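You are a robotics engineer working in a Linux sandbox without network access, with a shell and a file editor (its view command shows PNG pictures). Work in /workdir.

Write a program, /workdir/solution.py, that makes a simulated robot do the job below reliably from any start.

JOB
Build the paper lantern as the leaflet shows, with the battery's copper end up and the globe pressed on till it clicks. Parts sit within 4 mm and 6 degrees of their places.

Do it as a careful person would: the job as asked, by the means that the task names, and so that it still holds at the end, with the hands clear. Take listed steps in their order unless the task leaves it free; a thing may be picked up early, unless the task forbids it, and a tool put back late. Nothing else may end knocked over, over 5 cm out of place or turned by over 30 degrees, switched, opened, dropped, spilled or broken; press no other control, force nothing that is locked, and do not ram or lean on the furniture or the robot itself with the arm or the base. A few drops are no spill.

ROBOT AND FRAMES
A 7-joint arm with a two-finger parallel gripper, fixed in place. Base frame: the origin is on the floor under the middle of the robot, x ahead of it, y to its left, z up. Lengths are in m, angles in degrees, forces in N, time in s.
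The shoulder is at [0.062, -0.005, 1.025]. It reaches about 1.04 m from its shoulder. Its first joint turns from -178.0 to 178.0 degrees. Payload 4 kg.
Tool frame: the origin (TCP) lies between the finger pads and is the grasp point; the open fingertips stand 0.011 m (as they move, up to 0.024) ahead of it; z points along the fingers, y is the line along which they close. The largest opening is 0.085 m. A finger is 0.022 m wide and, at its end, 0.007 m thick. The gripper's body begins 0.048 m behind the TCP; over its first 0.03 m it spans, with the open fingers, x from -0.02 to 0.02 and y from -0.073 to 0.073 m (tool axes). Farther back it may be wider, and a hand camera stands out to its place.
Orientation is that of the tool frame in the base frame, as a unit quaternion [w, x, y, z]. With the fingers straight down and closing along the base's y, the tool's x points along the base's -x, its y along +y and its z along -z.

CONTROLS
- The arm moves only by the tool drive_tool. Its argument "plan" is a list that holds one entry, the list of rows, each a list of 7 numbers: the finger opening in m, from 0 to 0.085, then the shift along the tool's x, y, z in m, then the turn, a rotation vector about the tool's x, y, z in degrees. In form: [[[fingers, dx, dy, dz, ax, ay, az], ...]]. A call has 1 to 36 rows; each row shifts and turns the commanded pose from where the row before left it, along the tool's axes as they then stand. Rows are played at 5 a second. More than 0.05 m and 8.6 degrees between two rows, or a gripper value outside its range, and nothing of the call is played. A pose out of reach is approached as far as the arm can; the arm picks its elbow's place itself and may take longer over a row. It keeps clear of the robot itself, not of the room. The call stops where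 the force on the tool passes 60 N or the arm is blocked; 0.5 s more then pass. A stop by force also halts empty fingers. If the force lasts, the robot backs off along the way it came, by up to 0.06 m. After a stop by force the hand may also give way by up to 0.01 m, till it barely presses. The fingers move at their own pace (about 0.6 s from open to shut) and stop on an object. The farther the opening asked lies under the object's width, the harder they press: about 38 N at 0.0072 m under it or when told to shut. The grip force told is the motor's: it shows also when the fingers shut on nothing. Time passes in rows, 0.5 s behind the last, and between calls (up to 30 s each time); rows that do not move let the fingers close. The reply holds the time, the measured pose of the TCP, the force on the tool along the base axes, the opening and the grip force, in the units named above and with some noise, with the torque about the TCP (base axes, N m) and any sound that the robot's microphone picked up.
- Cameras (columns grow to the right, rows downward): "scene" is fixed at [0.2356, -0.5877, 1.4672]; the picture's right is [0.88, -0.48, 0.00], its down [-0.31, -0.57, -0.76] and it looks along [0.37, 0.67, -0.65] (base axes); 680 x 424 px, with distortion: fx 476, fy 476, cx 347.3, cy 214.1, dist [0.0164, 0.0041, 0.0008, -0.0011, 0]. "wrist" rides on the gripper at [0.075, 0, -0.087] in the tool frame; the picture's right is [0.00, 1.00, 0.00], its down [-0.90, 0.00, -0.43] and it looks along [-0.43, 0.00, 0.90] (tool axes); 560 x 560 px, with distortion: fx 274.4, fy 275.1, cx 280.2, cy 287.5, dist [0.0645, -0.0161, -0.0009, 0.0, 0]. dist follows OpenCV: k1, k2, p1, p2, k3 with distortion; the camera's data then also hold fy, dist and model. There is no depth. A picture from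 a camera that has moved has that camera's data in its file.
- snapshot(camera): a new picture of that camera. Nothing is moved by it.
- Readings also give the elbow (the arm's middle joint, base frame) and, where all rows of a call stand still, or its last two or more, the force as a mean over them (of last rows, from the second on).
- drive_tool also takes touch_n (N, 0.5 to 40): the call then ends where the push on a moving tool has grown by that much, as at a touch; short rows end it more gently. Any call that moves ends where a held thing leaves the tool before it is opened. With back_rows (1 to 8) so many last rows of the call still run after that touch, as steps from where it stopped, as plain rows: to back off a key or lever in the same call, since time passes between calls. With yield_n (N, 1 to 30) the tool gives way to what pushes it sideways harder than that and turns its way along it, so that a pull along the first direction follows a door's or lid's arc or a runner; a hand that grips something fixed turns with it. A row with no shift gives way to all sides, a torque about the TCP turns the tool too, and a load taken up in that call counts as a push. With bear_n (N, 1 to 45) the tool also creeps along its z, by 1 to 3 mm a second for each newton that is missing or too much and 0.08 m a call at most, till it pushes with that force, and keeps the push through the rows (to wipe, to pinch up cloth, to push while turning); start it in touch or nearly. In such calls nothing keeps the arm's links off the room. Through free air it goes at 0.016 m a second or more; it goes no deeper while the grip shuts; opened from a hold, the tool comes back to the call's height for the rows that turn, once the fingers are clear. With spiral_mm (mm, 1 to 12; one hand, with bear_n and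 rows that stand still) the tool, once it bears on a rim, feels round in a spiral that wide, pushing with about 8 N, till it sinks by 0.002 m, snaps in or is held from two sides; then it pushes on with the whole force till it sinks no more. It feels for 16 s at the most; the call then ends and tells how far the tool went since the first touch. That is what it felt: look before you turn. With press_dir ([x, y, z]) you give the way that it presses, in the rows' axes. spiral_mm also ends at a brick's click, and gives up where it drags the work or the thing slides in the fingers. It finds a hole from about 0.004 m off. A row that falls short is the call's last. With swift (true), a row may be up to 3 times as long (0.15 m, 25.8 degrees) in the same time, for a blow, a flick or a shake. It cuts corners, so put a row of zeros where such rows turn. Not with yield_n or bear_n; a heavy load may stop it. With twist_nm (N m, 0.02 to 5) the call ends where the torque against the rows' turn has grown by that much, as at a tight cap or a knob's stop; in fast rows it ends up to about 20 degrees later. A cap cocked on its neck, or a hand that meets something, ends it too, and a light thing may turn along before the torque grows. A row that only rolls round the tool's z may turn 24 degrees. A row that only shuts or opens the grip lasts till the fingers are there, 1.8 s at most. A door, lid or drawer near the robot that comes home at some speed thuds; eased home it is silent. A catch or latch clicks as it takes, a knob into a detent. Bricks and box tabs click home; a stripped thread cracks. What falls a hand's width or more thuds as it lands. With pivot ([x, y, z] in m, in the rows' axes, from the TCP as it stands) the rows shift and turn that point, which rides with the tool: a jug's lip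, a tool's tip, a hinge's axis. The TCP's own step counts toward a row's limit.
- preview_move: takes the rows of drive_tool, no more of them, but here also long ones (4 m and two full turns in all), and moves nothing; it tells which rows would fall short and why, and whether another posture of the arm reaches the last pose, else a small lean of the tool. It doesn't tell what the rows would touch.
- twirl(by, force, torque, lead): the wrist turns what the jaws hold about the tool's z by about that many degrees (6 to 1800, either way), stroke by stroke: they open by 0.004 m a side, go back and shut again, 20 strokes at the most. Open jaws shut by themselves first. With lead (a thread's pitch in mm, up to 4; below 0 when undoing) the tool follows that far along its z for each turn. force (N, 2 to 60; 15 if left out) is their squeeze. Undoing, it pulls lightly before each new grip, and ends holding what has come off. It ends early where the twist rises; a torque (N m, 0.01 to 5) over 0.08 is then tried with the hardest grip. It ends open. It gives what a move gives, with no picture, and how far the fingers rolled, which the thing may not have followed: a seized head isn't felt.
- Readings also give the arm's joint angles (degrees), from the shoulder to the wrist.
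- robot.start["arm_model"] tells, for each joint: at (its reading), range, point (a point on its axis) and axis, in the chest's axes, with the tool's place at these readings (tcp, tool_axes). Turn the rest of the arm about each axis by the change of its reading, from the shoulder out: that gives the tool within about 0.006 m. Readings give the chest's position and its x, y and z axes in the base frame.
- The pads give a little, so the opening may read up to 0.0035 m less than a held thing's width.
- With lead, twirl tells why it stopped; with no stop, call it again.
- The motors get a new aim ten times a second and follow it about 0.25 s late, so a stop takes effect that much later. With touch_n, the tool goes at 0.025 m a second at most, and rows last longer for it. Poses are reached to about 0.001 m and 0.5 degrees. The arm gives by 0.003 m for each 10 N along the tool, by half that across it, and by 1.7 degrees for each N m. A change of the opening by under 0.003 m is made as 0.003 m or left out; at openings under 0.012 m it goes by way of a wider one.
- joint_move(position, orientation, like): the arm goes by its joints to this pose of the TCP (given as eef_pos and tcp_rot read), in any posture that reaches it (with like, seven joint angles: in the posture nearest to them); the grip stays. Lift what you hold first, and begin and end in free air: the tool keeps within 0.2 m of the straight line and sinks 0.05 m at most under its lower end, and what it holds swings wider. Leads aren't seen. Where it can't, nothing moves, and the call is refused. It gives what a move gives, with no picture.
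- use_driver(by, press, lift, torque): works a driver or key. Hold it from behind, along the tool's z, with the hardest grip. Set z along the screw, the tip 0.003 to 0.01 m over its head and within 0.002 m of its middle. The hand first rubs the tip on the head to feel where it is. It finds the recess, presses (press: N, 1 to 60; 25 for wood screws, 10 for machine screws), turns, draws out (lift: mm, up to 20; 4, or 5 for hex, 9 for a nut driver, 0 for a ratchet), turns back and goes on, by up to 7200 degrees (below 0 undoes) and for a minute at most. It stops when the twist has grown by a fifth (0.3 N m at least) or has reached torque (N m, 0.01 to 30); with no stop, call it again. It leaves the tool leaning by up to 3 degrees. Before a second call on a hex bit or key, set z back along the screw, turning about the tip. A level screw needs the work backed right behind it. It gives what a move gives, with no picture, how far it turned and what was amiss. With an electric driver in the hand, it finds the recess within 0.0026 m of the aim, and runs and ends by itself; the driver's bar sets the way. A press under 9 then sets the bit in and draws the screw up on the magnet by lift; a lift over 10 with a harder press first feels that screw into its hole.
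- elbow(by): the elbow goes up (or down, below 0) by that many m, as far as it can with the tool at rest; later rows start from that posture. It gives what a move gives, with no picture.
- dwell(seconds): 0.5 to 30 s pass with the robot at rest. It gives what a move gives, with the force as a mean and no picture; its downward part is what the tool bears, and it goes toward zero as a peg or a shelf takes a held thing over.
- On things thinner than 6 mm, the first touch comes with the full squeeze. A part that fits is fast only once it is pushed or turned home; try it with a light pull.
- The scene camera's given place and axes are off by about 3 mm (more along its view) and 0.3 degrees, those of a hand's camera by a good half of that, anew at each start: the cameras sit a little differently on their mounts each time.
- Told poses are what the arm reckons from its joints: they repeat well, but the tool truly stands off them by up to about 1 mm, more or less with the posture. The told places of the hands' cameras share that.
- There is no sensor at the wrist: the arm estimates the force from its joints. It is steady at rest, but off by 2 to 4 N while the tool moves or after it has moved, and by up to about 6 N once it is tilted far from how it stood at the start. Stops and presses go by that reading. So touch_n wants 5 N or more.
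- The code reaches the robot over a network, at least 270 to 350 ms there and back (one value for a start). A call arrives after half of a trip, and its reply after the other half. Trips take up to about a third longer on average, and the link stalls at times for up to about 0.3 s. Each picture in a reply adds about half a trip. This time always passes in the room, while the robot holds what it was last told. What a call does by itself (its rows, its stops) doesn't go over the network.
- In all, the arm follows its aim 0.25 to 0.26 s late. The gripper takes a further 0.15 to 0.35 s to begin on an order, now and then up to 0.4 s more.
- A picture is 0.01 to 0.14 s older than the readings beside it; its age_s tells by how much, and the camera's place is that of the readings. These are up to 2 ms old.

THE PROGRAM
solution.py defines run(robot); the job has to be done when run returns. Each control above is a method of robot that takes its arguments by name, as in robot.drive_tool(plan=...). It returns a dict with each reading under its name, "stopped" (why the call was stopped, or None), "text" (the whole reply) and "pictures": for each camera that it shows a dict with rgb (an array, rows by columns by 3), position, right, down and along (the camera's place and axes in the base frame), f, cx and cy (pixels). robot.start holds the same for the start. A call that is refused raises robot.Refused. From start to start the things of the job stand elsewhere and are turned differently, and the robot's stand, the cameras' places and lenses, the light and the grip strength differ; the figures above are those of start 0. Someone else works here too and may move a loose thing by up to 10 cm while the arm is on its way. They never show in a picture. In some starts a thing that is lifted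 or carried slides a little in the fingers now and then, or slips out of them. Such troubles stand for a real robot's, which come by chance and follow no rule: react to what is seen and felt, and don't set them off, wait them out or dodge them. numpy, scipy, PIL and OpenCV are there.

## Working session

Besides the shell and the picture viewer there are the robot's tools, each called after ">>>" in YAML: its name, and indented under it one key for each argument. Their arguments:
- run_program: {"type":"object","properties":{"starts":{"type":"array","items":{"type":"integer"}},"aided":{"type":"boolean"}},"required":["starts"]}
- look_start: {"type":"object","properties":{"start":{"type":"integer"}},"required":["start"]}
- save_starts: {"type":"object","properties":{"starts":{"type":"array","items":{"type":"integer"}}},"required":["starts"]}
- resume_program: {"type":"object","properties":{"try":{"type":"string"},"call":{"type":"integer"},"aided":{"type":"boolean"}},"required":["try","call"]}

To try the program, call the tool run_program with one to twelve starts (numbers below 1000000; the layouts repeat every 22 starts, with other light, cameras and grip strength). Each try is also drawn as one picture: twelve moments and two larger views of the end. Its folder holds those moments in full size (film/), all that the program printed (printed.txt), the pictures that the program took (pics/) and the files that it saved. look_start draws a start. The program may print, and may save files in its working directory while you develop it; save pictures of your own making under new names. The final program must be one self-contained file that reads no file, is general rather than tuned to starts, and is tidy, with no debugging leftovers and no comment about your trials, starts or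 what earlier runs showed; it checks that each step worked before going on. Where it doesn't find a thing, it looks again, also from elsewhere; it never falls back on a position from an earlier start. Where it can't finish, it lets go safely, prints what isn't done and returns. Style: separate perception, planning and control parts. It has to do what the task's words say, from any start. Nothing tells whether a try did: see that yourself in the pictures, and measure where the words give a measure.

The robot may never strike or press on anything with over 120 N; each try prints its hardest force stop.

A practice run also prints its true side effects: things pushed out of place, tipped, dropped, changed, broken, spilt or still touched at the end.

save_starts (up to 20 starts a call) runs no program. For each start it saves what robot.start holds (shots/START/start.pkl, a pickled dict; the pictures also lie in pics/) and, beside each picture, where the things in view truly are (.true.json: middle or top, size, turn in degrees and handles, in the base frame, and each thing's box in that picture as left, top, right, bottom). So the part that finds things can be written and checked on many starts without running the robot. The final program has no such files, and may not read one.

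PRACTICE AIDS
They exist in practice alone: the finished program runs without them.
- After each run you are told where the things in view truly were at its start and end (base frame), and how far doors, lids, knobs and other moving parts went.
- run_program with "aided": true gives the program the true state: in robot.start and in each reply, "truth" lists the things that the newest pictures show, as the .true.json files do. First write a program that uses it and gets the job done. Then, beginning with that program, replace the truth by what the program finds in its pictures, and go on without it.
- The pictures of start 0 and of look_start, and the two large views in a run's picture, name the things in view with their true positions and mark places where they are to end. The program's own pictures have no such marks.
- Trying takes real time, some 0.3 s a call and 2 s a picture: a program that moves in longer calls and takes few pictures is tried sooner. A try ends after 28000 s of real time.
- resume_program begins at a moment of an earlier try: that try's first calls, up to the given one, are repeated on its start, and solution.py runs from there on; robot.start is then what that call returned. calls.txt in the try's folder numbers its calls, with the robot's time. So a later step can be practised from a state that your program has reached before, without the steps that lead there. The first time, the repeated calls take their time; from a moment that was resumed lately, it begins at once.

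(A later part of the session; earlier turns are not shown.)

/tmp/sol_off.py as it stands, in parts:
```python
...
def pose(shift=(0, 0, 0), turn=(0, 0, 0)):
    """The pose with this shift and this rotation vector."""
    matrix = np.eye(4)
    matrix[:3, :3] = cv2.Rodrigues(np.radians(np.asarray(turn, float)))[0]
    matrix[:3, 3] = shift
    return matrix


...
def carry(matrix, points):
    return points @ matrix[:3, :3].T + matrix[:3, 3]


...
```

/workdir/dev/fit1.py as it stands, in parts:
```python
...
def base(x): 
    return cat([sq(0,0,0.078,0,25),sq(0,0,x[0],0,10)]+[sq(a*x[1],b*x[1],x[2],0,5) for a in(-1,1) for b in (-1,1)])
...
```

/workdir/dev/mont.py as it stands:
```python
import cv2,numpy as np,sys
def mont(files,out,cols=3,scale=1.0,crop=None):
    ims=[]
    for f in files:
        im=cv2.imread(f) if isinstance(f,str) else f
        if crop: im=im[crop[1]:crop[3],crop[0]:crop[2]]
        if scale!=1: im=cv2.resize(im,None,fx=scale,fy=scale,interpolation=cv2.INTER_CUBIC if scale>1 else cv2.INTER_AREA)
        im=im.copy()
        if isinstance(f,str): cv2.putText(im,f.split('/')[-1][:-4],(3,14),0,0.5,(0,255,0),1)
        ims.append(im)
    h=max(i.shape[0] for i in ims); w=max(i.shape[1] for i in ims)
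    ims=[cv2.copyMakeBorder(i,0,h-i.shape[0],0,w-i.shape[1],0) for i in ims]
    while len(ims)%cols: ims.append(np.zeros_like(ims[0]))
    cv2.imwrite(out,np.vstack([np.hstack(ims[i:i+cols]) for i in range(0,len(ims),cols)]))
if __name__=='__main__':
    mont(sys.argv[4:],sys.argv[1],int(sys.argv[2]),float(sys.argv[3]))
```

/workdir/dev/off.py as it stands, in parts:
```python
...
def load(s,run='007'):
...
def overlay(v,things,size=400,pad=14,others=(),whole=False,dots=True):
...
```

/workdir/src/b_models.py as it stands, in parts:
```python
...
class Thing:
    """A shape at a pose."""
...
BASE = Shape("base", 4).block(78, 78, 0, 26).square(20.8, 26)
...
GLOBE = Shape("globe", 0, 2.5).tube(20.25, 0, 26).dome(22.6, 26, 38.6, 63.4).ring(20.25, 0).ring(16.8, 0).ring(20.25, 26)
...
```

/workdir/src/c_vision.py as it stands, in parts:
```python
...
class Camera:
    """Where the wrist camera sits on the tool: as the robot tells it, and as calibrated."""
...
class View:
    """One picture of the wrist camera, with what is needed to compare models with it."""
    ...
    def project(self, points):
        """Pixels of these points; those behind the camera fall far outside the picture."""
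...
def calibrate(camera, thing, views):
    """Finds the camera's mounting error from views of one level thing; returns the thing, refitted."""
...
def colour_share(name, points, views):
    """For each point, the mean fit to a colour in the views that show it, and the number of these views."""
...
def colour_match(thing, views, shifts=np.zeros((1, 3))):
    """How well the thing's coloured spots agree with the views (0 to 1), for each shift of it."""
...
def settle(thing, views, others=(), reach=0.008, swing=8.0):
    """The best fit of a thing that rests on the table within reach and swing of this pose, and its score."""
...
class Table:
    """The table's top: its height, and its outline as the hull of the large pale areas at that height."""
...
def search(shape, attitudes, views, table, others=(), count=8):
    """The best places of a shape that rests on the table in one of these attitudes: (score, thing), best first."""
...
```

```bash
cd /workdir && sed -n '11,$p' runs/012_start22/dbg.txt | cut -c1-130 | awk 'NR<=75'; echo; grep -c . runs/012_start22/dbg.txt; tail -1 runs/012_start22/dbg.txt; echo; sed -n '11,$p' runs/012_start23/dbg.txt | cut -c1-170 | tail -32
```

```text
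[22 t46 p10] transfer holder [0.748, 0.217, 0.786] head 0 tilt 5 
[30 t86 p12] grip 37.2 
[32 t88 p13] choose_seat [0.676, 0.039, 0.794] head 9 tilt 5 
[42 t110 p15] lower holder True at -0.1 -0.1 0.1 -0.1 -0.2 0.0 F [-2.7 -1.9  4.3] (6s)
[46 t115 p16] confirm_member holder True 0.79 0.1 0.2 0.0 0.1 -0.0 1.3 
[46 t115 p16] transfer battery [0.635, -0.118, 0.8] head 0 tilt 0 
[54 t131 p18] grip 25.2 
[56 t133 p19] choose_seat [0.676, 0.039, 0.826] head 9 tilt 1 
[66 t154 p21] lower battery True at 1.1 0.1 -0.4 0.3 0.1 -0.2 F [-0.8  0.2  4. ] (5s)
[70 t160 p22] confirm_member battery True 0.72 0.7 0.2 -0.1 -0.0 0.2 -0.0 
[70 t160 p22] building_place [0.676, 0.039, 0.739] by [-60.83  -0.38  -0.    -0.     0.     0.  ] span 0.557 
[70 t160 p22] transfer globe [0.49, 0.062, 0.769] head 142 tilt 45 (3s)
[74 t175 p23] settle globe 0.65 moved -0.2 1.2 -0.3 -0.0 -0.0 -0.0 
[79 t184 p24] grip 44.4 
[81 t186 p25] choose_seat [0.501, -0.3, 0.785] head 0 tilt 55 
[86 t204 p26]    stop: row 8: touch; the commanded pose now lies on the  z 0.7867
[89 t207 p27] building_place [0.676, 0.039, 0.739] by [-60.83  -0.38  -0.    -0.     0.     0.  ] span 0.557 
[89 t207 p27] transfer holder [0.676, 0.04, 0.794] head 10 tilt 0 
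[96 t224 p29] grip 37.2 
[100 t231 p30] confirm_member holder True 0.70 -0.5 0.3 0.0 0.1 -0.1 0.8 
[100 t231 p30] transfer globe [0.51, -0.301, 0.79] head 60 tilt 0 
[107 t247 p32] grip 44.8 
[109 t249 p33] choose_seat [0.618, 0.03, 0.842] head 264 tilt 0 
[121 t278 p35]    stop:  z 0.8416 heard: snap
[121 t278 p35] press True at 0.2 -1.4 -0.5 0.1 0.1 -0.1 F [-3.5 -1.1 16.3] (7s)
[125 t283 p36] confirm_member globe True 0.60 0.0 0.0 0.1 0.0 -0.1 0.0 
[129 t293 p38] transfer post [0.515, 0.16, 0.89] head 89 tilt 0 
[137 t307 p40] grip 18.0 
[139 t309 p41] fit_held post 0.70 moved 0.9 18.6 -5.1 5.2 -0.3 -0.1 SLID 
[139 t309 p41] choose_seat [0.663, 0.098, 0.896] head 99 tilt 5 
[141 t315 p42] fit_held post 0.72 moved -1.2 -18.1 3.0 -6.4 0.5 -0.0 SLID 
[143 t318 p43] fit_held post 0.71 moved -0.2 1.7 0.1 0.7 0.1 -0.0 
[149 t331 p43] lower post True at -1.0 0.6 1.1 -0.1 -0.1 0.3 F [-0.4 -0.5  3.2] (7s)
[153 t336 p44] confirm_member post True 0.63 -0.1 0.5 0.1 -0.4 -0.0 -0.2 
[157 t348 p46] transfer post [0.517, 0.204, 0.89] head 90 tilt 0 
[165 t360 p48] grip 18.0 
[167 t362 p49] fit_held post 0.76 moved -8.9 -0.2 -4.1 -0.1 1.9 0.0 SLID 
[167 t362 p49] choose_seat [0.681, -0.012, 0.893] head 99 tilt 2 
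[171 t372 p51] fit_held post 0.72 moved 1.7 0.1 0.0 0.0 -0.6 0.0 
[177 t383 p52]    stop: row 5: touch; the commanded pose now lies on the  z 0.9094
[177 t383 p52] lower post False at 0.2 0.7 -15.8 -0.1 0.0 0.3 F [-1.  -0.9 -0.9] (3s)
[183 t393 p53]    stop: row 5: touch; the commanded pose now lies on the  z 0.9094
[183 t393 p53] lower post False at -0.1 0.5 -15.9 -0.1 -0.0 -0.1 F [-0.4 -1.7  0.7] (4s)
[191 t405 p55]    stop: row 6: touch; the commanded pose now lies on the  z 0.9096
[191 t405 p55] lower post False at -0.1 0.3 -16.1 -0.0 0.3 -0.1 F [-1.  -2.  -0.4] (3s)
[199 t418 p57]    stop: row 6: touch; the commanded pose now lies on the  z 0.9094
[199 t418 p57] lower post False at 0.3 0.2 -15.9 0.1 0.2 0.2 F [-1.2 -0.6  0.3] (3s)
[205 t428 p58]    stop: row 5: touch; the commanded pose now lies on the  z 0.9094
[205 t428 p58] lower post False at -0.7 -0.5 -15.7 0.1 0.0 -0.4 F [ 0.  -1.4  0.7] (4s)
[211 t438 p59]    stop: row 6: touch; the commanded pose now lies on the  z 0.9094
[211 t438 p59] lower post False at -0.2 -0.1 -15.8 0.1 -0.1 0.2 F [-0.6 -0.8  1. ] (4s)
[217 t448 p60]    stop: row 5: touch; the commanded pose now lies on the  z 0.9093
[217 t448 p60] lower post False at 0.4 0.4 -15.6 -0.0 0.1 -0.4 F [ 0.3 -0.4  0.2] (3s)
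[225 t461 p62]    stop: row 5: touch; the commanded pose now lies on the  z 0.9095
[225 t461 p62] lower post False at 0.2 -0.1 -16.0 0.2 0.1 0.1 F [-0.7 -1.8 -1.6] (3s)
[233 t474 p64]    stop: row 5: touch; the commanded pose now lies on the  z 0.9094
[233 t474 p64] lower post False at 0.3 -0.2 -15.9 -0.0 0.1 0.0 F [-0.5 -0.5  0. ] (3s)
[239 t484 p65]    stop: row 5: touch; the commanded pose now lies on the  z 0.9096
[239 t484 p65] lower post False at -0.1 -0.7 -16.0 0.1 0.4 0.0 F [-1.2 -1.2 -0.2] (3s)
[247 t496 p67]    stop: row 5: touch; the commanded pose now lies on the  z 0.9094
[247 t496 p67] lower post False at 0.1 0.6 -15.8 -0.1 0.1 0.0 F [-0.9  0.2 -0.6] 
[255 t509 p69]    stop: row 5: touch; the commanded pose now lies on the  z 0.9092
[255 t509 p69] lower post False at 0.6 0.6 -15.6 0.0 -0.0 0.0 F [-0.1 -1.2  0.1] (4s)
[263 t521 p71]    stop: row 5: touch; the commanded pose now lies on the  z 0.9095
[263 t521 p71] lower post False at 0.8 0.1 -15.8 -0.1 -0.2 0.0 F [-0.9 -1.  -0.4] (4s)
[271 t534 p73]    stop: row 5: touch; the commanded pose now lies on the  z 0.9093
[271 t534 p73] lower post False at -0.4 0.4 -15.7 -0.1 -0.1 0.1 F [-0.6  0.  -0.1] (3s)
[279 t547 p75]    stop: row 5: touch; the commanded pose now lies on the  z 0.9094
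[279 t547 p75] lower post False at 0.4 0.1 -15.9 0.3 0.1 0.0 F [ 0.5 -0.2  1.1] (4s)
[287 t560 p77]    stop: row 6: touch; the commanded pose now lies on the  z 0.9094
[287 t560 p77] lower post False at 0.5 -0.3 -16.0 -0.1 0.1 -0.2 F [-1.  -0.9  0.5] (3s)
[295 t572 p79]    stop: row 5: touch; the commanded pose now lies on the  z 0.9093
[295 t572 p79] lower post False at 0.0 -0.2 -15.7 -0.1 0.1 -0.2 F [-0.5 -0.3  0.7] (3s)
[296 t574 p79] TROUBLE the post does not go in
[298 t580 p80] fit_held post 0.69 moved 5.2 0.5 -0.3 0.2 -1.6 0.1 

166
[572 t1130 p158] end 710 {'base': 0.36, 'holder': 0.78, 'heldholder': 0.77, 'battery': 0.71, 'heldbattery': 0.63, 'globe': 0.58, 'heldglobe': 0.64, 'post': 0.5, 'heldpost': 0.59, 'panel stand': 0.64, 'post stand': 0.64, 'top frame': 0.72, 'lid': 0.73, 'panel': 0.67, 'heldpanel': 0.63, 'heldtop frame': 0.62, 'heldlid': 0.74}

[41 t116 p15] lower holder True at -0.3 0.3 -0.0 0.1 -0.0 -0.1 F [1.  0.6 0.8] (5s)
[45 t121 p16] confirm_member holder True 0.75 -0.0 0.1 -0.0 0.1 -0.1 1.4 
[45 t121 p16] transfer battery [0.525, 0.023, 0.8] head -0 tilt 0 
[52 t135 p18] grip 25.4 
[54 t137 p19] choose_seat [0.68, 0.002, 0.826] head -30 tilt 2 
[64 t159 p21] lower battery True at 0.7 0.3 -0.0 -0.1 -0.5 -0.1 F [-1.4  0.7  4.3] (5s)
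[68 t164 p22] confirm_member battery True 0.74 -0.1 0.2 -0.0 -0.0 -0.0 0.0 
[68 t164 p22] building_place [0.681, 0.002, 0.738] by [-60.    -0.22  -0.     0.     0.     0.  ] span 0.561 
[68 t164 p22] transfer globe [0.496, -0.079, 0.768] head -70 tilt 45 (5s)
[71 t178 p23] settle globe 0.56 moved 0.6 -0.5 -3.3 0.1 -0.0 0.0 
[74 t182 p24] settle globe 0.55 moved -0.8 1.3 4.4 2.3 0.0 0.4 
[76 t187 p24] grip 44.5 
[78 t189 p25] choose_seat [0.551, -0.17, 0.785] head -0 tilt 55 
[81 t200 p26] fit_held globe 0.59 moved 17.9 0.4 -9.2 0.0 -16.6 -0.0 SLID 
[86 t208 p27] settle globe 0.06 moved -8.2 -8.1 0.0 0.0 -0.0 0.0 
[86 t208 p27] TROUBLE the globe did not stay where it was put
[98 t232 p33] find_bottles [[0.483, -0.44], [0.567, -0.48], [0.476, -0.51]] 
[98 t232 p33] settle globe 0.14 moved -9.1 -7.0 0.0 0.0 -0.0 -0.0 
[98 t232 p33] search globe [0.18, 0.15, 0.14, 0.06, 0.05, 0.04, -0.0, -0.02] [0.9169, 0.0824, 0.7675] lean 100 (4s)
[110 t266 p39] find_bottles [[0.482, -0.439], [0.563, -0.49], [0.478, -0.54], [0.474, -0.494]] 
[110 t266 p39] search globe [0.17, 0.15, 0.12, 0.07, 0.05, 0.04, 0.02, 0.0] [0.9166, 0.0839, 0.7676] lean 100 (7s)
[110 t266 p39] TROUBLE the globe is not to be found
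[122 t302 p45] find_bottles [[0.485, -0.44], [0.567, -0.48], [0.47, -0.512]] 
[122 t302 p45] search globe [0.18, 0.15, 0.13, 0.08, 0.07, 0.04, -0.03, -0.03] [0.9171, 0.0827, 0.7675] lean 100 (4s)
[134 t334 p51] find_bottles [[0.482, -0.439], [0.568, -0.48], [0.475, -0.539], [0.477, -0.495]] 
[134 t334 p51] search globe [0.15, 0.09, 0.08, 0.05, 0.04, 0.04, 0.0, -0.0] [0.9192, 0.0779, 0.7675] lean 100 (7s)
[134 t334 p51] TROUBLE the globe is not to be found
[146 t369 p57] find_bottles [[0.567, -0.48], [0.484, -0.45], [0.471, -0.511]] 
[146 t369 p57] search globe [0.18, 0.17, 0.17, 0.12, 0.1, 0.06, 0.06, 0.04] [1.0237, -0.0799, 0.7675] lean 100 (4s)
[153 t394 p60]    stop:  z 1.079 out of reach, approached as far as the arm can: row 5 (row 5: joint 1, 6 at its end (1 is at the shoulder); short by 0.035 m and 2.0 degr
[153 t394 p60] TROUBLE the arm did not get to where it was going
[153 t394 p60] end 263 {'base': 0.66, 'holder': 0.79, 'heldholder': 0.66, 'battery': 0.72, 'heldbattery': 0.59, 'globe': 0.06, 'heldglobe': 0.52, 'panel stand': 0.63, 'po
```

View /workdir/runs/012_start22/film.png

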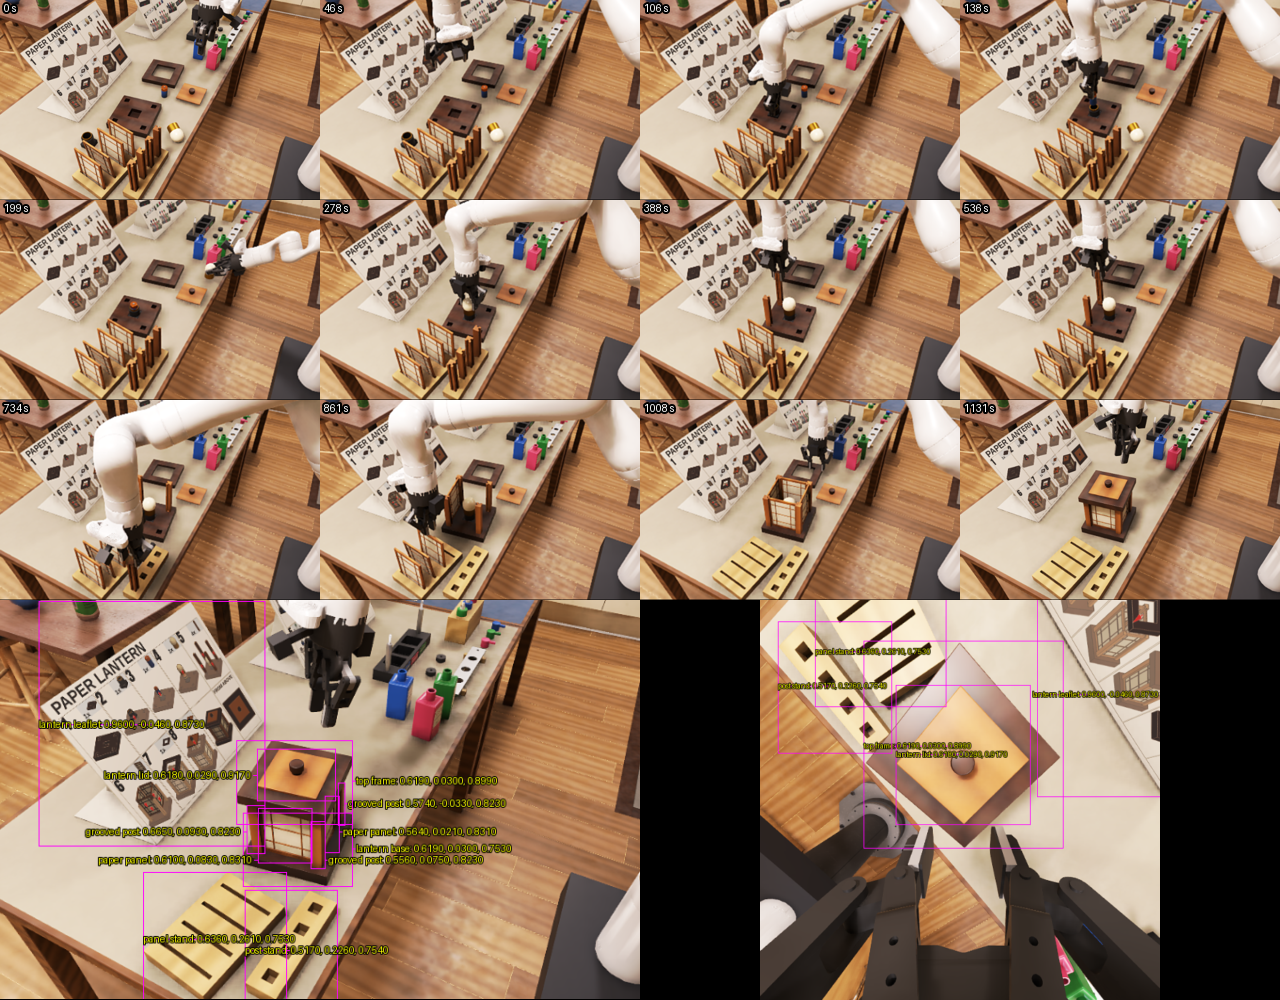

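```bash
cd /workdir && sed -n '86,$p' runs/012_start22/dbg.txt | grep -v "stop: row" | cut -c1-120; cd runs/012_start22; python3 ../../dev/mont.py /tmp/m.png 4 0.75 ov_041_heldpost.jpg ov_042_heldpost.jpg ov_049_heldpost.jpg ov_052_heldpost.jpg ../012_start23/ov_023_globe.jpg ../012_start23/ov_024_globe.jpg ../012_start23/ov_025_heldglobe.jpg ../012_start23/ov_026_heldglobe.jpg
```

```text
[308 t599 p85] find_bottles [[0.533, -0.4], [0.521, -0.482], [0.615, -0.428]] 
[308 t599 p85] choose_seat [0.681, -0.012, 0.894] head 99 tilt 1 
[315 t620 p87] lower post False at -0.1 0.1 -17.9 -0.3 0.2 0.1 F [-0.4 -0.8  3.3] 
[323 t635 p88] lower post True at -0.6 0.3 -0.4 0.0 -0.5 -0.2 F [-1.9 -3.5  3.9] (6s)
[327 t640 p89] confirm_member post True 0.74 -0.5 -0.1 0.2 -0.0 -0.4 0.0 
[331 t651 p91] fit_standing post 0.50 moved -0.5 1.0 0.1 0.2 -0.0 0.2 
[331 t651 p91] transfer post [0.518, 0.248, 0.89] head 89 tilt 0 
[339 t664 p93] grip 18.0 
[341 t666 p94] fit_held post 0.65 moved 0.1 18.1 -5.6 4.7 -0.0 0.1 SLID 
[341 t666 p94] choose_seat [0.574, -0.039, 0.897] head -81 tilt 5 
[344 t677 p95] fit_held post 0.70 moved -0.0 -21.4 2.6 -6.8 -0.0 0.1 SLID 
[346 t680 p96] fit_held post 0.63 moved -0.5 -1.5 -0.1 -0.5 0.2 0.0 
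[346 t680 p96] settle base 0.67 moved -0.6 -0.1 -0.2 -0.0 -0.0 -1.3 
[348 t683 p97] fit_held post 0.62 moved 0.3 -1.6 -0.0 -0.6 -0.1 0.0 
[350 t685 p98] fit_held post 0.63 moved 0.0 10.2 -2.9 2.7 -0.0 -0.1 SLID 
[355 t695 p98] lower post False at -0.5 0.2 -14.3 -0.3 0.4 -0.1 F [-0.6 -1.   1. ] (3s)
[357 t697 p99] fit_held post 0.63 moved 0.2 -1.7 0.1 -0.6 -0.1 -0.0 
[359 t700 p100] fit_held post 0.64 moved -0.1 -1.6 -0.1 -0.6 0.1 0.1 
[365 t713 p100] lower post True at -0.6 0.1 3.1 -0.0 0.3 -0.3 F [ 0.5 -2.6  0. ] (6s)
[369 t718 p101] confirm_member post True 0.69 0.0 0.3 0.1 -0.3 0.0 -0.1 
[373 t728 p103] transfer post [0.518, 0.292, 0.89] head 90 tilt 0 
[381 t740 p105] grip 18.0 
[383 t742 p106] choose_seat [0.555, 0.076, 0.891] head -81 tilt 0 
[394 t769 p108] lower post False at 0.3 -0.3 -2.9 -0.1 -0.2 0.2 F [-1.7 -2.4  0.3] (6s)
[402 t784 p109] lower post False at -0.4 -0.6 -2.7 -0.2 0.1 -0.0 F [-1.7 -0.1  1.5] (5s)
[412 t801 p111] lower post True at 0.2 -0.6 -2.2 0.1 0.1 -0.0 F [ 0.8 -1.1 -0.7] (5s)
[416 t806 p112] confirm_member post True 0.68 -0.0 0.1 0.0 -0.0 -0.1 0.2 
[416 t806 p112] transfer panel [0.625, 0.189, 0.88] head -8 tilt 3 
[423 t820 p114] grip 4.8 
[425 t822 p115] choose_seat [0.672, 0.04, 0.9] head -81 tilt 0 
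[427 t828 p116] settle base 0.57 moved 0.4 -1.5 0.4 0.0 -0.0 0.0 
[435 t849 p117] lower panel True at -0.8 -0.6 0.8 0.1 0.1 -0.1 F [-1.4 -0.5  3.6] (6s)
[439 t854 p118] confirm_member panel True 0.75 -0.3 -0.2 -0.1 0.1 -0.2 0.5 
[439 t854 p118] transfer panel [0.631, 0.233, 0.88] head -8 tilt 3 
[445 t865 p120] fit_standing panel 0.70 moved -0.0 -1.7 0.1 -0.8 -0.0 0.2 
[446 t867 p120] grip 4.8 
[448 t869 p121] choose_seat [0.565, 0.021, 0.902] head -81 tilt 0 
[458 t897 p123] lower panel True at 0.5 -0.7 -0.6 -0.1 -0.2 0.0 F [-0.8 -2.4  6.4] (6s)
[462 t902 p124] confirm_member panel True 0.79 0.1 0.0 0.0 -0.0 0.0 0.2 
[462 t902 p124] transfer panel [0.639, 0.289, 0.88] head -8 tilt 2 
[469 t915 p126] grip 4.8 
[471 t917 p127] choose_seat [0.627, -0.025, 0.903] head 9 tilt 0 
[481 t944 p129] lower panel True at -0.1 -0.8 2.0 -0.0 -0.1 -0.2 F [-1.2 -1.1  2.5] (7s)
[485 t949 p130] confirm_member panel True 0.82 -0.0 -0.2 0.0 0.1 -0.1 -0.1 
[485 t949 p130] transfer panel [0.643, 0.32, 0.88] head -8 tilt 3 
[488 t955 p131] fit_standing panel 0.80 moved 0.4 1.3 0.1 0.4 -0.1 0.0 
[491 t960 p132] fit_standing panel 0.76 moved -0.4 -2.4 0.0 -0.9 0.1 0.0 
[492 t962 p132] grip 4.8 
[494 t964 p133] choose_seat [0.609, 0.084, 0.902] head 10 tilt 0 
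[498 t973 p135] fit_held panel 0.69 moved -1.4 -0.0 -0.1 -0.0 0.6 0.0 
[500 t976 p136] fit_held panel 0.70 moved 1.4 0.1 0.5 0.1 -0.6 -0.0 SLID 
[506 t994 p136] lower panel True at -0.3 0.7 1.2 -0.2 0.0 0.3 F [-1.9 -2.   3.7] (8s)
[510 t999 p137] confirm_member panel True 0.77 0.1 0.3 -0.1 -0.3 0.1 -0.0 
[510 t999 p137] transfer top frame [0.643, -0.248, 0.768] head -81 tilt 0 
[518 t1016 p139] grip 31.2 
[520 t1018 p140] fit_held  SLID 
[520 t1018 p140] choose_seat [0.628, -0.028, 0.916] head 10 tilt 0 
[522 t1025 p141] fit_held top frame 0.67 moved -0.2 -0.1 -6.7 -0.2 0.1 0.2 SLID 
[522 t1025 p141] settle base 0.36 moved -6.9 -0.7 0.0 0.0 0.0 0.1 
[522 t1025 p141] TROUBLE the lantern is no longer where it was
[534 t1050 p147] find_bottles [[0.618, -0.429], [0.533, -0.409], [0.521, -0.488], [0.53, -0.37]] 
[534 t1050 p147] choose_seat [0.677, 0.04, 0.922] head 99 tilt 0 
[536 t1059 p148] confirm_member post False 0.00 0.1 0.0 -0.0 -0.1 0.1 -0.1 
[536 t1059 p148] confirm_member post False 0.00 0.0 0.1 -0.0 -0.1 0.0 -0.1 
[536 t1059 p148] confirm_member post False 0.00 0.1 -0.2 0.0 0.1 0.1 -0.1 
[538 t1062 p149] confirm_member post False 0.00 0.1 0.0 -0.0 -0.1 0.1 -0.1 
[538 t1062 p149] confirm_member post False 0.00 0.0 0.1 -0.0 -0.1 0.0 -0.1 
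[538 t1062 p149] confirm_member post False 0.00 0.1 -0.2 0.0 0.1 0.1 -0.1 
[543 t1073 p149] lower top frame True at -0.1 -0.5 0.2 0.5 0.1 -0.1 F [-0.3 -0.8  3.1] (6s)
[547 t1078 p150] confirm_member top frame True 0.68 0.1 0.1 -0.2 -0.2 -0.0 -0.1 
[547 t1078 p150] transfer lid [0.539, -0.173, 0.778] head 4 tilt 0 
[550 t1087 p151] settle lid 0.80 moved -1.5 -0.1 -0.4 0.0 -0.0 0.2 
[554 t1094 p152] grip 24.0 
[556 t1096 p153] choose_seat [0.618, 0.029, 0.94] head -80 tilt 0 
[564 t1115 p155] lower lid True at 0.2 0.3 0.8 -0.0 -0.3 0.0 F [-1.4 -0.8  2.7] (6s)
[568 t1120 p156] confirm_member lid True 0.82 0.2 -0.3 -0.4 0.2 -0.1 -0.1 
[572 t1130 p158] end 710 {'base': 0.36, 'holder': 0.78, 'heldholder': 0.77, 'battery': 0.71, 'heldbattery': 0.63, 'globe
```

View /tmp/m.png

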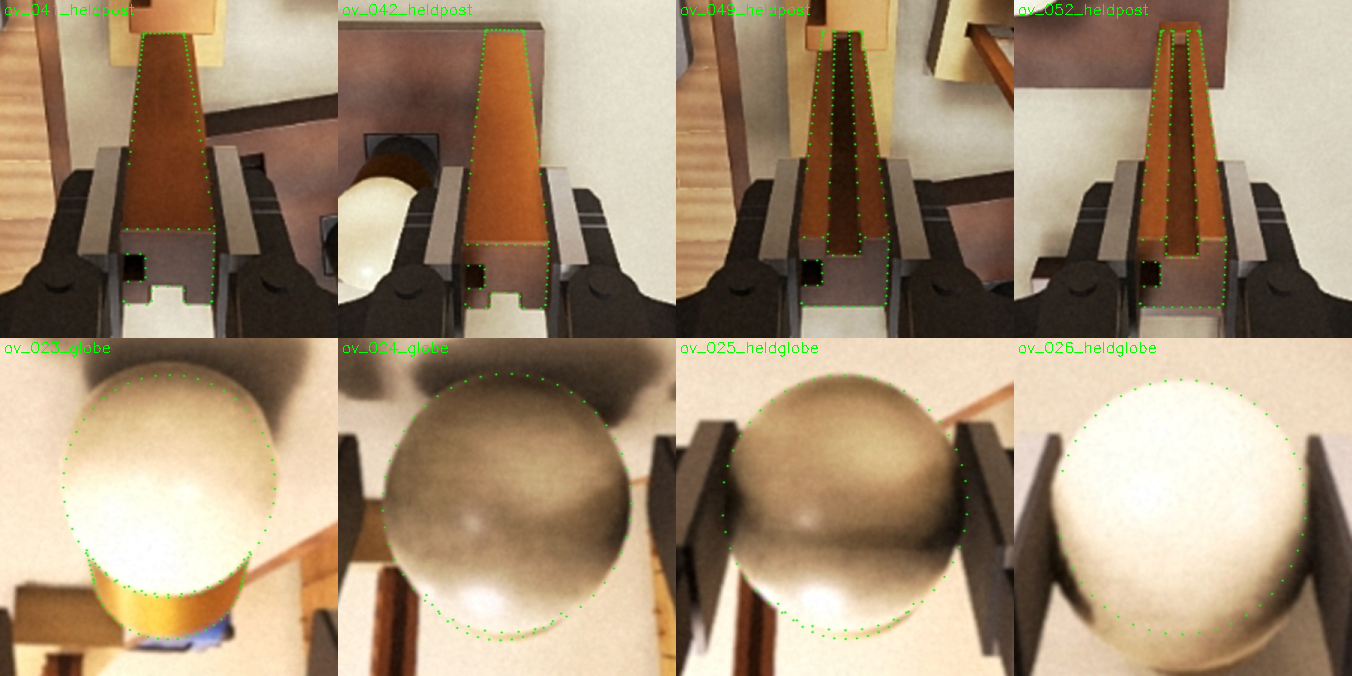

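```bash
cd /workdir && cat > dev/t11.py <<'EOF'
exec(open('/workdir/dev/off.py').read())
d=pickle.load(open(sys.argv[1]+'/log.pkl','rb'))
name=sys.argv[2]; lo,hi=int(sys.argv[3]),int(sys.argv[4])
k=0;last=None
for i,(n,kw,r) in enumerate(d['calls']):
    if n=='snapshot':
        k+=1
        if lo<=k<=hi:
            for t in r['truth']:
                if t['name']==name and np.linalg.norm(np.array(t['centre'])-last['eef_pos'])<0.13: print(k,i+1,last['eef_pos'],last['opening'],last['force'],{a:b for a,b in t.items() if a not in('name','box','handles')} if k==lo else (t['centre'],t['foot_top_z'],t['yaw'],t['size']), ((np.array(t['centre'])-last['eef_pos'])*1e3).round(1))
    else: last=r
EOF
python3 dev/t11.py runs/012_start22 "top frame" 138 149 | cut -c1-420; python3 dev/t11.py runs/012_start22 "paper panel" 126 129| cut -c1-320;python3 dev/t11.py runs/012_start23 "lamp globe" 23 27| cut -c1-320;  cd runs/012_start22; ls pics | head -3; python3 ../../dev/mont.py /tmp/m.png 3 0.8 $(ls pics/*wrist.png | sed -n '139p;140p;141p;149p;117p;155p')
```

```text
138 513 [0.6442, -0.2481, 0.8088] 0.0448 [-0.7, -1.4, -0.1] {'centre': [0.702, -0.24, 0.75], 'size': [0.148, 0.148, 0.02], 'yaw': -81.0, 'tilt': 0, 'foot_top_z': [0.74, 0.76]} [ 57.8   8.1 -58.8]
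139 516 [0.6438, -0.2475, 0.7673] 0.0448 [-0.7, -1.3, -0.7] ([0.702, -0.24, 0.75], [0.74, 0.76], -81.0, [0.148, 0.148, 0.02]) [ 58.2   7.5 -17.3]
140 520 [0.6435, -0.2484, 0.7973] 0.0308 [-0.8, -1.8, -0.9] ([0.702, -0.239, 0.78], [0.77, 0.79], -81.0, [0.148, 0.148, 0.02]) [ 58.5   9.4 -17.3]
141 522 [0.6289, -0.0271, 0.9418] 0.0308 [-0.9, -1.4, -1.2] ([0.62, 0.031, 0.919], [0.908, 0.93], 9.0, [0.148, 0.148, 0.02]) [ -8.9  58.1 -22.8]
142 524 [0.4284, 0.33, 1.1188] 0.0308 [-0.1, -0.8, -1.8] ([0.413, 0.387, 1.096], [1.073, 1.12], 20.0, [0.148, 0.148, 0.02]) [-15.4  57.  -22.8]
143 526 [0.5601, 0.26, 1.0803] 0.0308 [-0.5, -0.8, -1.1] ([0.534, 0.313, 1.059], [1.022, 1.097], 35.0, [0.148, 0.148, 0.02]) [-26.1  53.  -21.3]
144 528 [0.5798, 0.0401, 1.0805] 0.0308 [-1.5, -1.5, 0.1] ([0.589, 0.099, 1.059], [1.022, 1.097], 0.0, [0.148, 0.148, 0.02]) [  9.2  58.9 -21.5]
145 530 [0.5396, -0.1797, 1.0799] 0.0308 [0.1, -1.4, -1.2] ([0.577, -0.133, 1.059], [1.023, 1.094], -30.0, [0.148, 0.148, 0.02]) [ 37.4  46.7 -20.9]
146 532 [0.3799, -0.1798, 1.1207] 0.0308 [0.6, -1.5, -1.8] ([0.394, -0.123, 1.098], [1.078, 1.118], -10.0, [0.148, 0.148, 0.02]) [ 14.1  56.8 -22.7]
147 534 [0.3798, 0.0501, 1.1191] 0.0308 [0.4, -0.8, -1.8] ([0.382, 0.109, 1.096], [1.079, 1.113], 0.0, [0.148, 0.148, 0.02]) [  2.2  58.9 -23.1]
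148 536 [0.6765, 0.0402, 0.9484] 0.0308 [-1.0, -1.8, -0.9] ([0.619, 0.031, 0.925], [0.914, 0.936], 99.0, [0.148, 0.148, 0.02]) [-57.5  -9.2 -23.4]
149 538 [0.6762, 0.0404, 0.9357] 0.0308 [0.7, -1.6, -1.0] ([0.619, 0.031, 0.913], [0.902, 0.923], 100.0, [0.148, 0.148, 0.02]) [-57.2  -9.4 -22.7]
126 468 [0.6388, 0.2894, 0.8799] 0.0188 [-0.5, 0.1, 1.2] {'centre': [0.644, 0.323, 0.811], 'size': [0.099, 0.005, 0.131], 'yaw': -8.0, 'tilt': 3, 'foot_top_z': [0.746, 0.877]} [  5.2  33.6 -68.9]
126 468 [0.6388, 0.2894, 0.8799] 0.0188 [-0.5, 0.1, 1.2] {'centre': [0.639, 0.286, 0.811], 'size': [0.099, 0.005, 0.131], 'yaw': -8.0, 'tilt': 3, 'foot_top_z': [0.746, 0.877]} [  0.2  -3.4 -68.9]
127 471 [0.6388, 0.2886, 0.9104] 0.0048 [-0.4, -1.3, 0.1] ([0.644, 0.323, 0.811], [0.746, 0.877], -8.0, [0.099, 0.005, 0.131]) [  5.2  34.4 -99.4]
127 471 [0.6388, 0.2886, 0.9104] 0.0048 [-0.4, -1.3, 0.1] ([0.639, 0.285, 0.842], [0.776, 0.907], -8.0, [0.099, 0.005, 0.131]) [  0.2  -3.6 -68.4]
128 473 [0.6279, -0.0248, 1.0507] 0.0048 [0.5, -0.9, -0.1] ([0.628, -0.025, 0.982], [0.916, 1.048], 9.0, [0.099, 0.005, 0.131]) [  0.1  -0.2 -68.7]
129 475 [0.6277, -0.024, 1.0378] 0.0048 [-0.5, -1.4, 0.2] ([0.628, -0.024, 0.969], [0.904, 1.035], 9.0, [0.099, 0.005, 0.131]) [  0.3   0.  -68.8]
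23 71 [0.4968, -0.0797, 0.8083] 0.0593 [1.1, 2.6, -2.2] {'centre': [0.49, -0.066, 0.763], 'size': [0.045, 0.045, 0.063], 'yaw': -38.0, 'tilt': 100, 'foot_top_z': [0.733, 0.792]} [ -6.8  13.7 -45.3]
24 74 [0.4943, -0.0756, 0.768] 0.0593 [1.0, 3.5, -1.3] ([0.49, -0.066, 0.763], [0.733, 0.792], -38.0, [0.045, 0.045, 0.063]) [-4.3  9.6 -5. ]
25 78 [0.4952, -0.0821, 0.7976] 0.0445 [1.0, 1.2, -3.4] ([0.49, -0.066, 0.792], [0.762, 0.822], -40.0, [0.045, 0.045, 0.063]) [-5.2 16.1 -5.6]
26 81 [0.5503, -0.1697, 0.805] 0.0445 [0.1, 1.7, -0.2] ([0.559, -0.171, 0.788], [0.755, 0.821], 174.0, [0.045, 0.045, 0.063]) [  8.7  -1.3 -17. ]
27 86 [0.5502, -0.171, 0.8359] 0.0589 [0.3, 0.9, -2.1] ([0.537, -0.176, 0.771], [0.74, 0.803], 174.0, [0.045, 0.045, 0.063]) [-13.2  -5.  -64.9]
000_scene.json
000_scene.png
000_wrist.json
```

View /tmp/m.png

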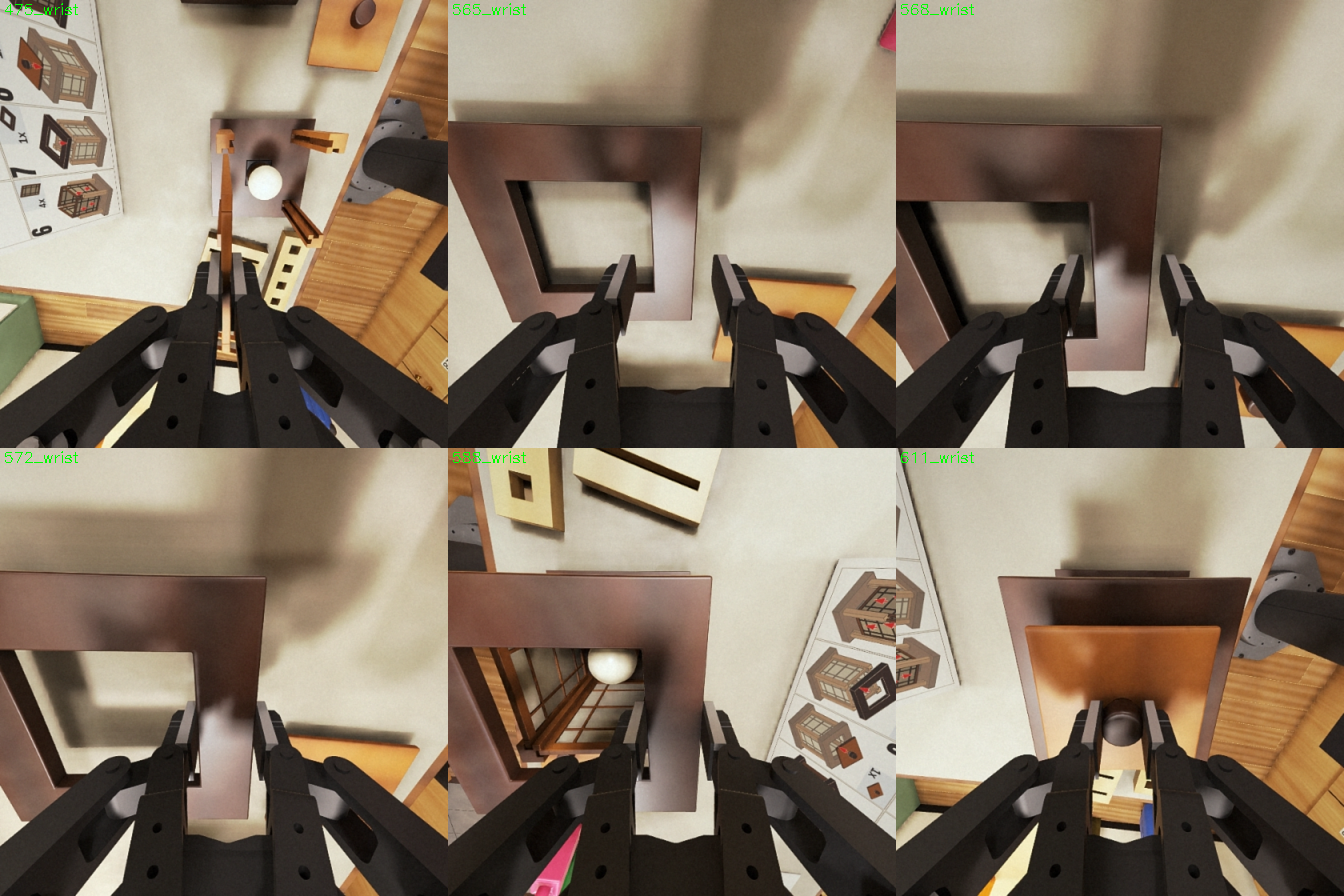

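```bash
cd /workdir && cat >> dev/off.py <<'EOF'

import os
def P(r):
    w,x,y,z=r['tcp_rot']; return pose(r['eef_pos'],np.degrees(Rotation.from_quat([x,y,z,w]).as_rotvec()))
class Run:
    """views of a logged run, with the calibrated camera; view(k) counts pictures from 1"""
    def __init__(s,name):
        s.dir=f'/workdir/runs/{name}'; s.d=pickle.load(open(s.dir+'/log.pkl','rb')); s.shots=[]; last=s.d['start']
        for i,(n,kw,r) in enumerate(s.d['calls']):
            if n=='snapshot': s.shots.append((r,last,i))
            elif not isinstance(r,str): last=r
        s.cam=Camera(s.d['start']['pictures']['wrist'],P(s.d['start']))
        f=s.dir+'/cal.pkl'
        if not os.path.exists(f):
            vs=[s.view(k) for k in range(1,11)]; base=search(BASE,BASE.rests,vs[:6],Table(vs[:6],0.74))[0][1]; base=calibrate(s.cam,base,vs)
            pickle.dump((s.cam.told,s.cam.drift,s.cam.error,base.pose),open(f,'wb'))
        s.cam.told,s.cam.drift,s.cam.error,s.base=pickle.load(open(f,'rb'))
        t=[t for t in s.truth(7) or [] if t['name']=='lantern base']
        s.bias=np.r_[s.base[:2,3]-t[0]['centre'][:2],s.base[2,3]-0.74] if t else np.zeros(3)
    def view(s,k):
        r,last,i=s.shots[k-1]; p=r['pictures']['wrist']
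        return View(dict(p,rgb=cv2.imdecode(p['rgb'],1)),s.cam,P(last),last['opening'])
    def truth(s,k): return s.shots[k-1][0].get('truth')
    def reading(s,k): return s.shots[k-1][1]
EOF
cat > dev/t12.py <<'EOF'
exec(open('/workdir/dev/off.py').read())
ims=[]
for name,ks in (('012_start23',(3,6,7,9,10,22,23,24)),('012_start22',(7,9,22,23))):
    R=Run(name); vs=[R.view(k) for k in range(1,11)]
    sc,g=search(GLOBE,GLOBE.rests,vs,Table(vs,R.base[2,3]))[0]
    print(sc,g.middle-R.bias,[t for t in R.truth(ks[-1]) if 'globe' in t['name']][0]['centre'])
    for k in ks:
        v=R.view(k); ims.append(overlay(v,[g],330,8))
cv2.imwrite('/tmp/m.png',np.vstack([np.hstack(ims[i:i+4]) for i in range(0,12,4)]))
EOF
python3 dev/t12.py
```

```text
0.6861171836301615 [ 0.491 -0.065  0.764] [0.49, -0.066, 0.763]
0.6942259427454336 [0.503 0.052 0.764] [0.503, 0.052, 0.763]
```

View /tmp/m.png

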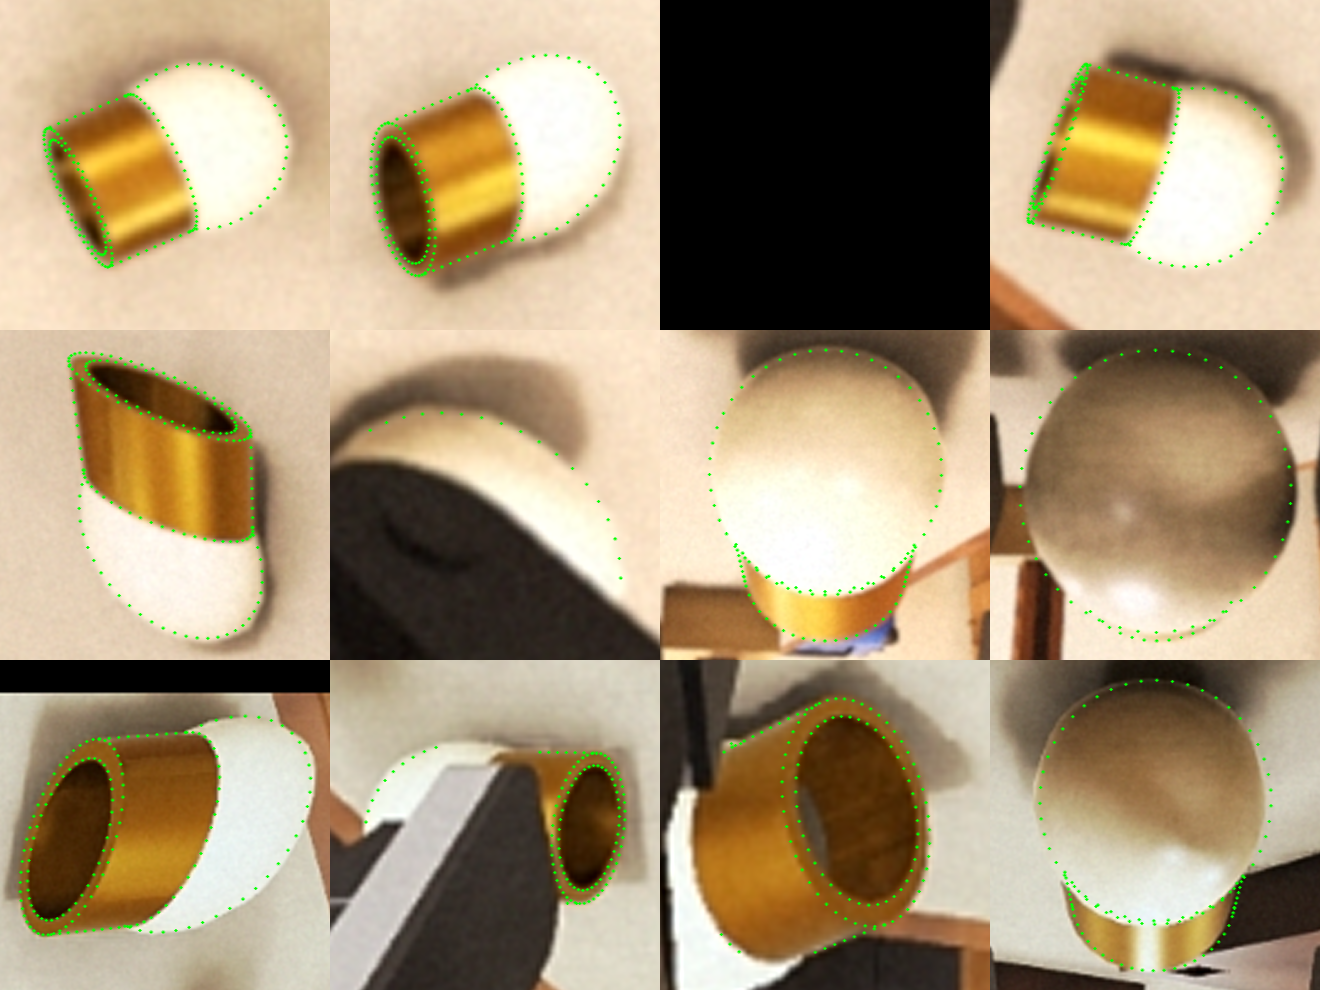

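```bash
cd /workdir && cat > dev/t13.py <<'EOF'
exec(open('/workdir/dev/off.py').read())
R=Run('012_start23')
print([ (i,np.round(r['joint angles']).astype(int).tolist()) for i,(n,kw,r) in enumerate(R.d['calls']) if n!='snapshot' and i>84 and i%4<2][::2])
print(R.d['calls'][-1][2]['text'][-500:])
vs=[R.view(k) for k in range(28,34)]
g=Thing(GLOBE,pose(np.array([0.537,-0.176,0.74])+R.bias))
g,sc=settle(g,vs); print(sc,colour_match(g,vs))
for name,sp in GLOBE.spots: print(name,colour_share(name,carry(g.pose,sp),vs)[0].round(2))
ims=[overlay(v,[g],260,14) for v in vs[1:]]
R=Run('012_start22'); print(np.abs([r['joint angles'] for n,kw,r in R.d['calls'] if n!='snapshot']).max(0))
def crop(v,c,h,size=260):
    k=size/(2*h); M=np.array([[k,0,-k*(c[0]-h)],[0,k,-k*(c[1]-h)]]); return cv2.warpAffine(v.image.astype(np.uint8)[...,::-1].copy(),M,(size,size),flags=cv2.INTER_CUBIC)
for k in (52,80,96,108,111):
    v=R.view(k); c=v.project(carry(v.tool,np.array([[0.009,0,0.135]])))[0]; ims.append(crop(v,c,26))
cv2.imwrite('/tmp/m.png',np.vstack([np.hstack(ims[:5]),np.hstack(ims[5:])]))
EOF
python3 dev/t13.py
```

```text
[(88, [-5, 26, -48, 80, 22, 61, -8]), (96, [-35, -2, -42, 94, -1, 82, -7]), (104, [-38, 48, -46, 36, 26, 97, 50]), (112, [-9, 29, -56, 79, 29, 63, -13]), (120, [-50, -2, -57, 94, -1, 82, -7]), (128, [-40, 50, -56, 37, 33, 98, 48]), (136, [-12, 31, -63, 79, 34, 64, -16]), (144, [-75, -5, -76, 94, -5, 82, -1]), (152, [-175, -58, -81, 44, -84, 117, 85])]
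0.92, 0.381, 0.091]
force: [-0.6, 1.6, 0.0]
moment: [-0.38, -0.08, -0.03]
opening: 0.0589
grasp_force: 0.1
joint angles: [-175.2, -58.2, -81.4, 44.0, -84.5, 117.2, 85.3]
elbow: [0.419, 0.0411, 1.2409]
out of reach, approached as far as the arm can: row 5 (row 5: joint 1, 6 at its end (1 is at the shoulder); short by 0.035 m and 2.0 degrees)
joints allow a turn about the tool's z of: [260.0, -90.0]
chest position: [0.0, -0.0, 1.0247]
chest axes: [[1.0, 0.0, 0.0], [0.0, 1.0, 0.0], [0.0, 0.0, 1.0]]
0.7885160173116698 [0.]
warm [0.04 0.5  0.19 0.   0.   0.19 0.18 0.  ]
white [0.87 0.85 0.99 0.9 ]
pale [1.   1.   0.88 1.   0.82 0.92 1.   1.  ]
[100.9  84.7  69.9 129.7 103.5  98.3 119.8]
```

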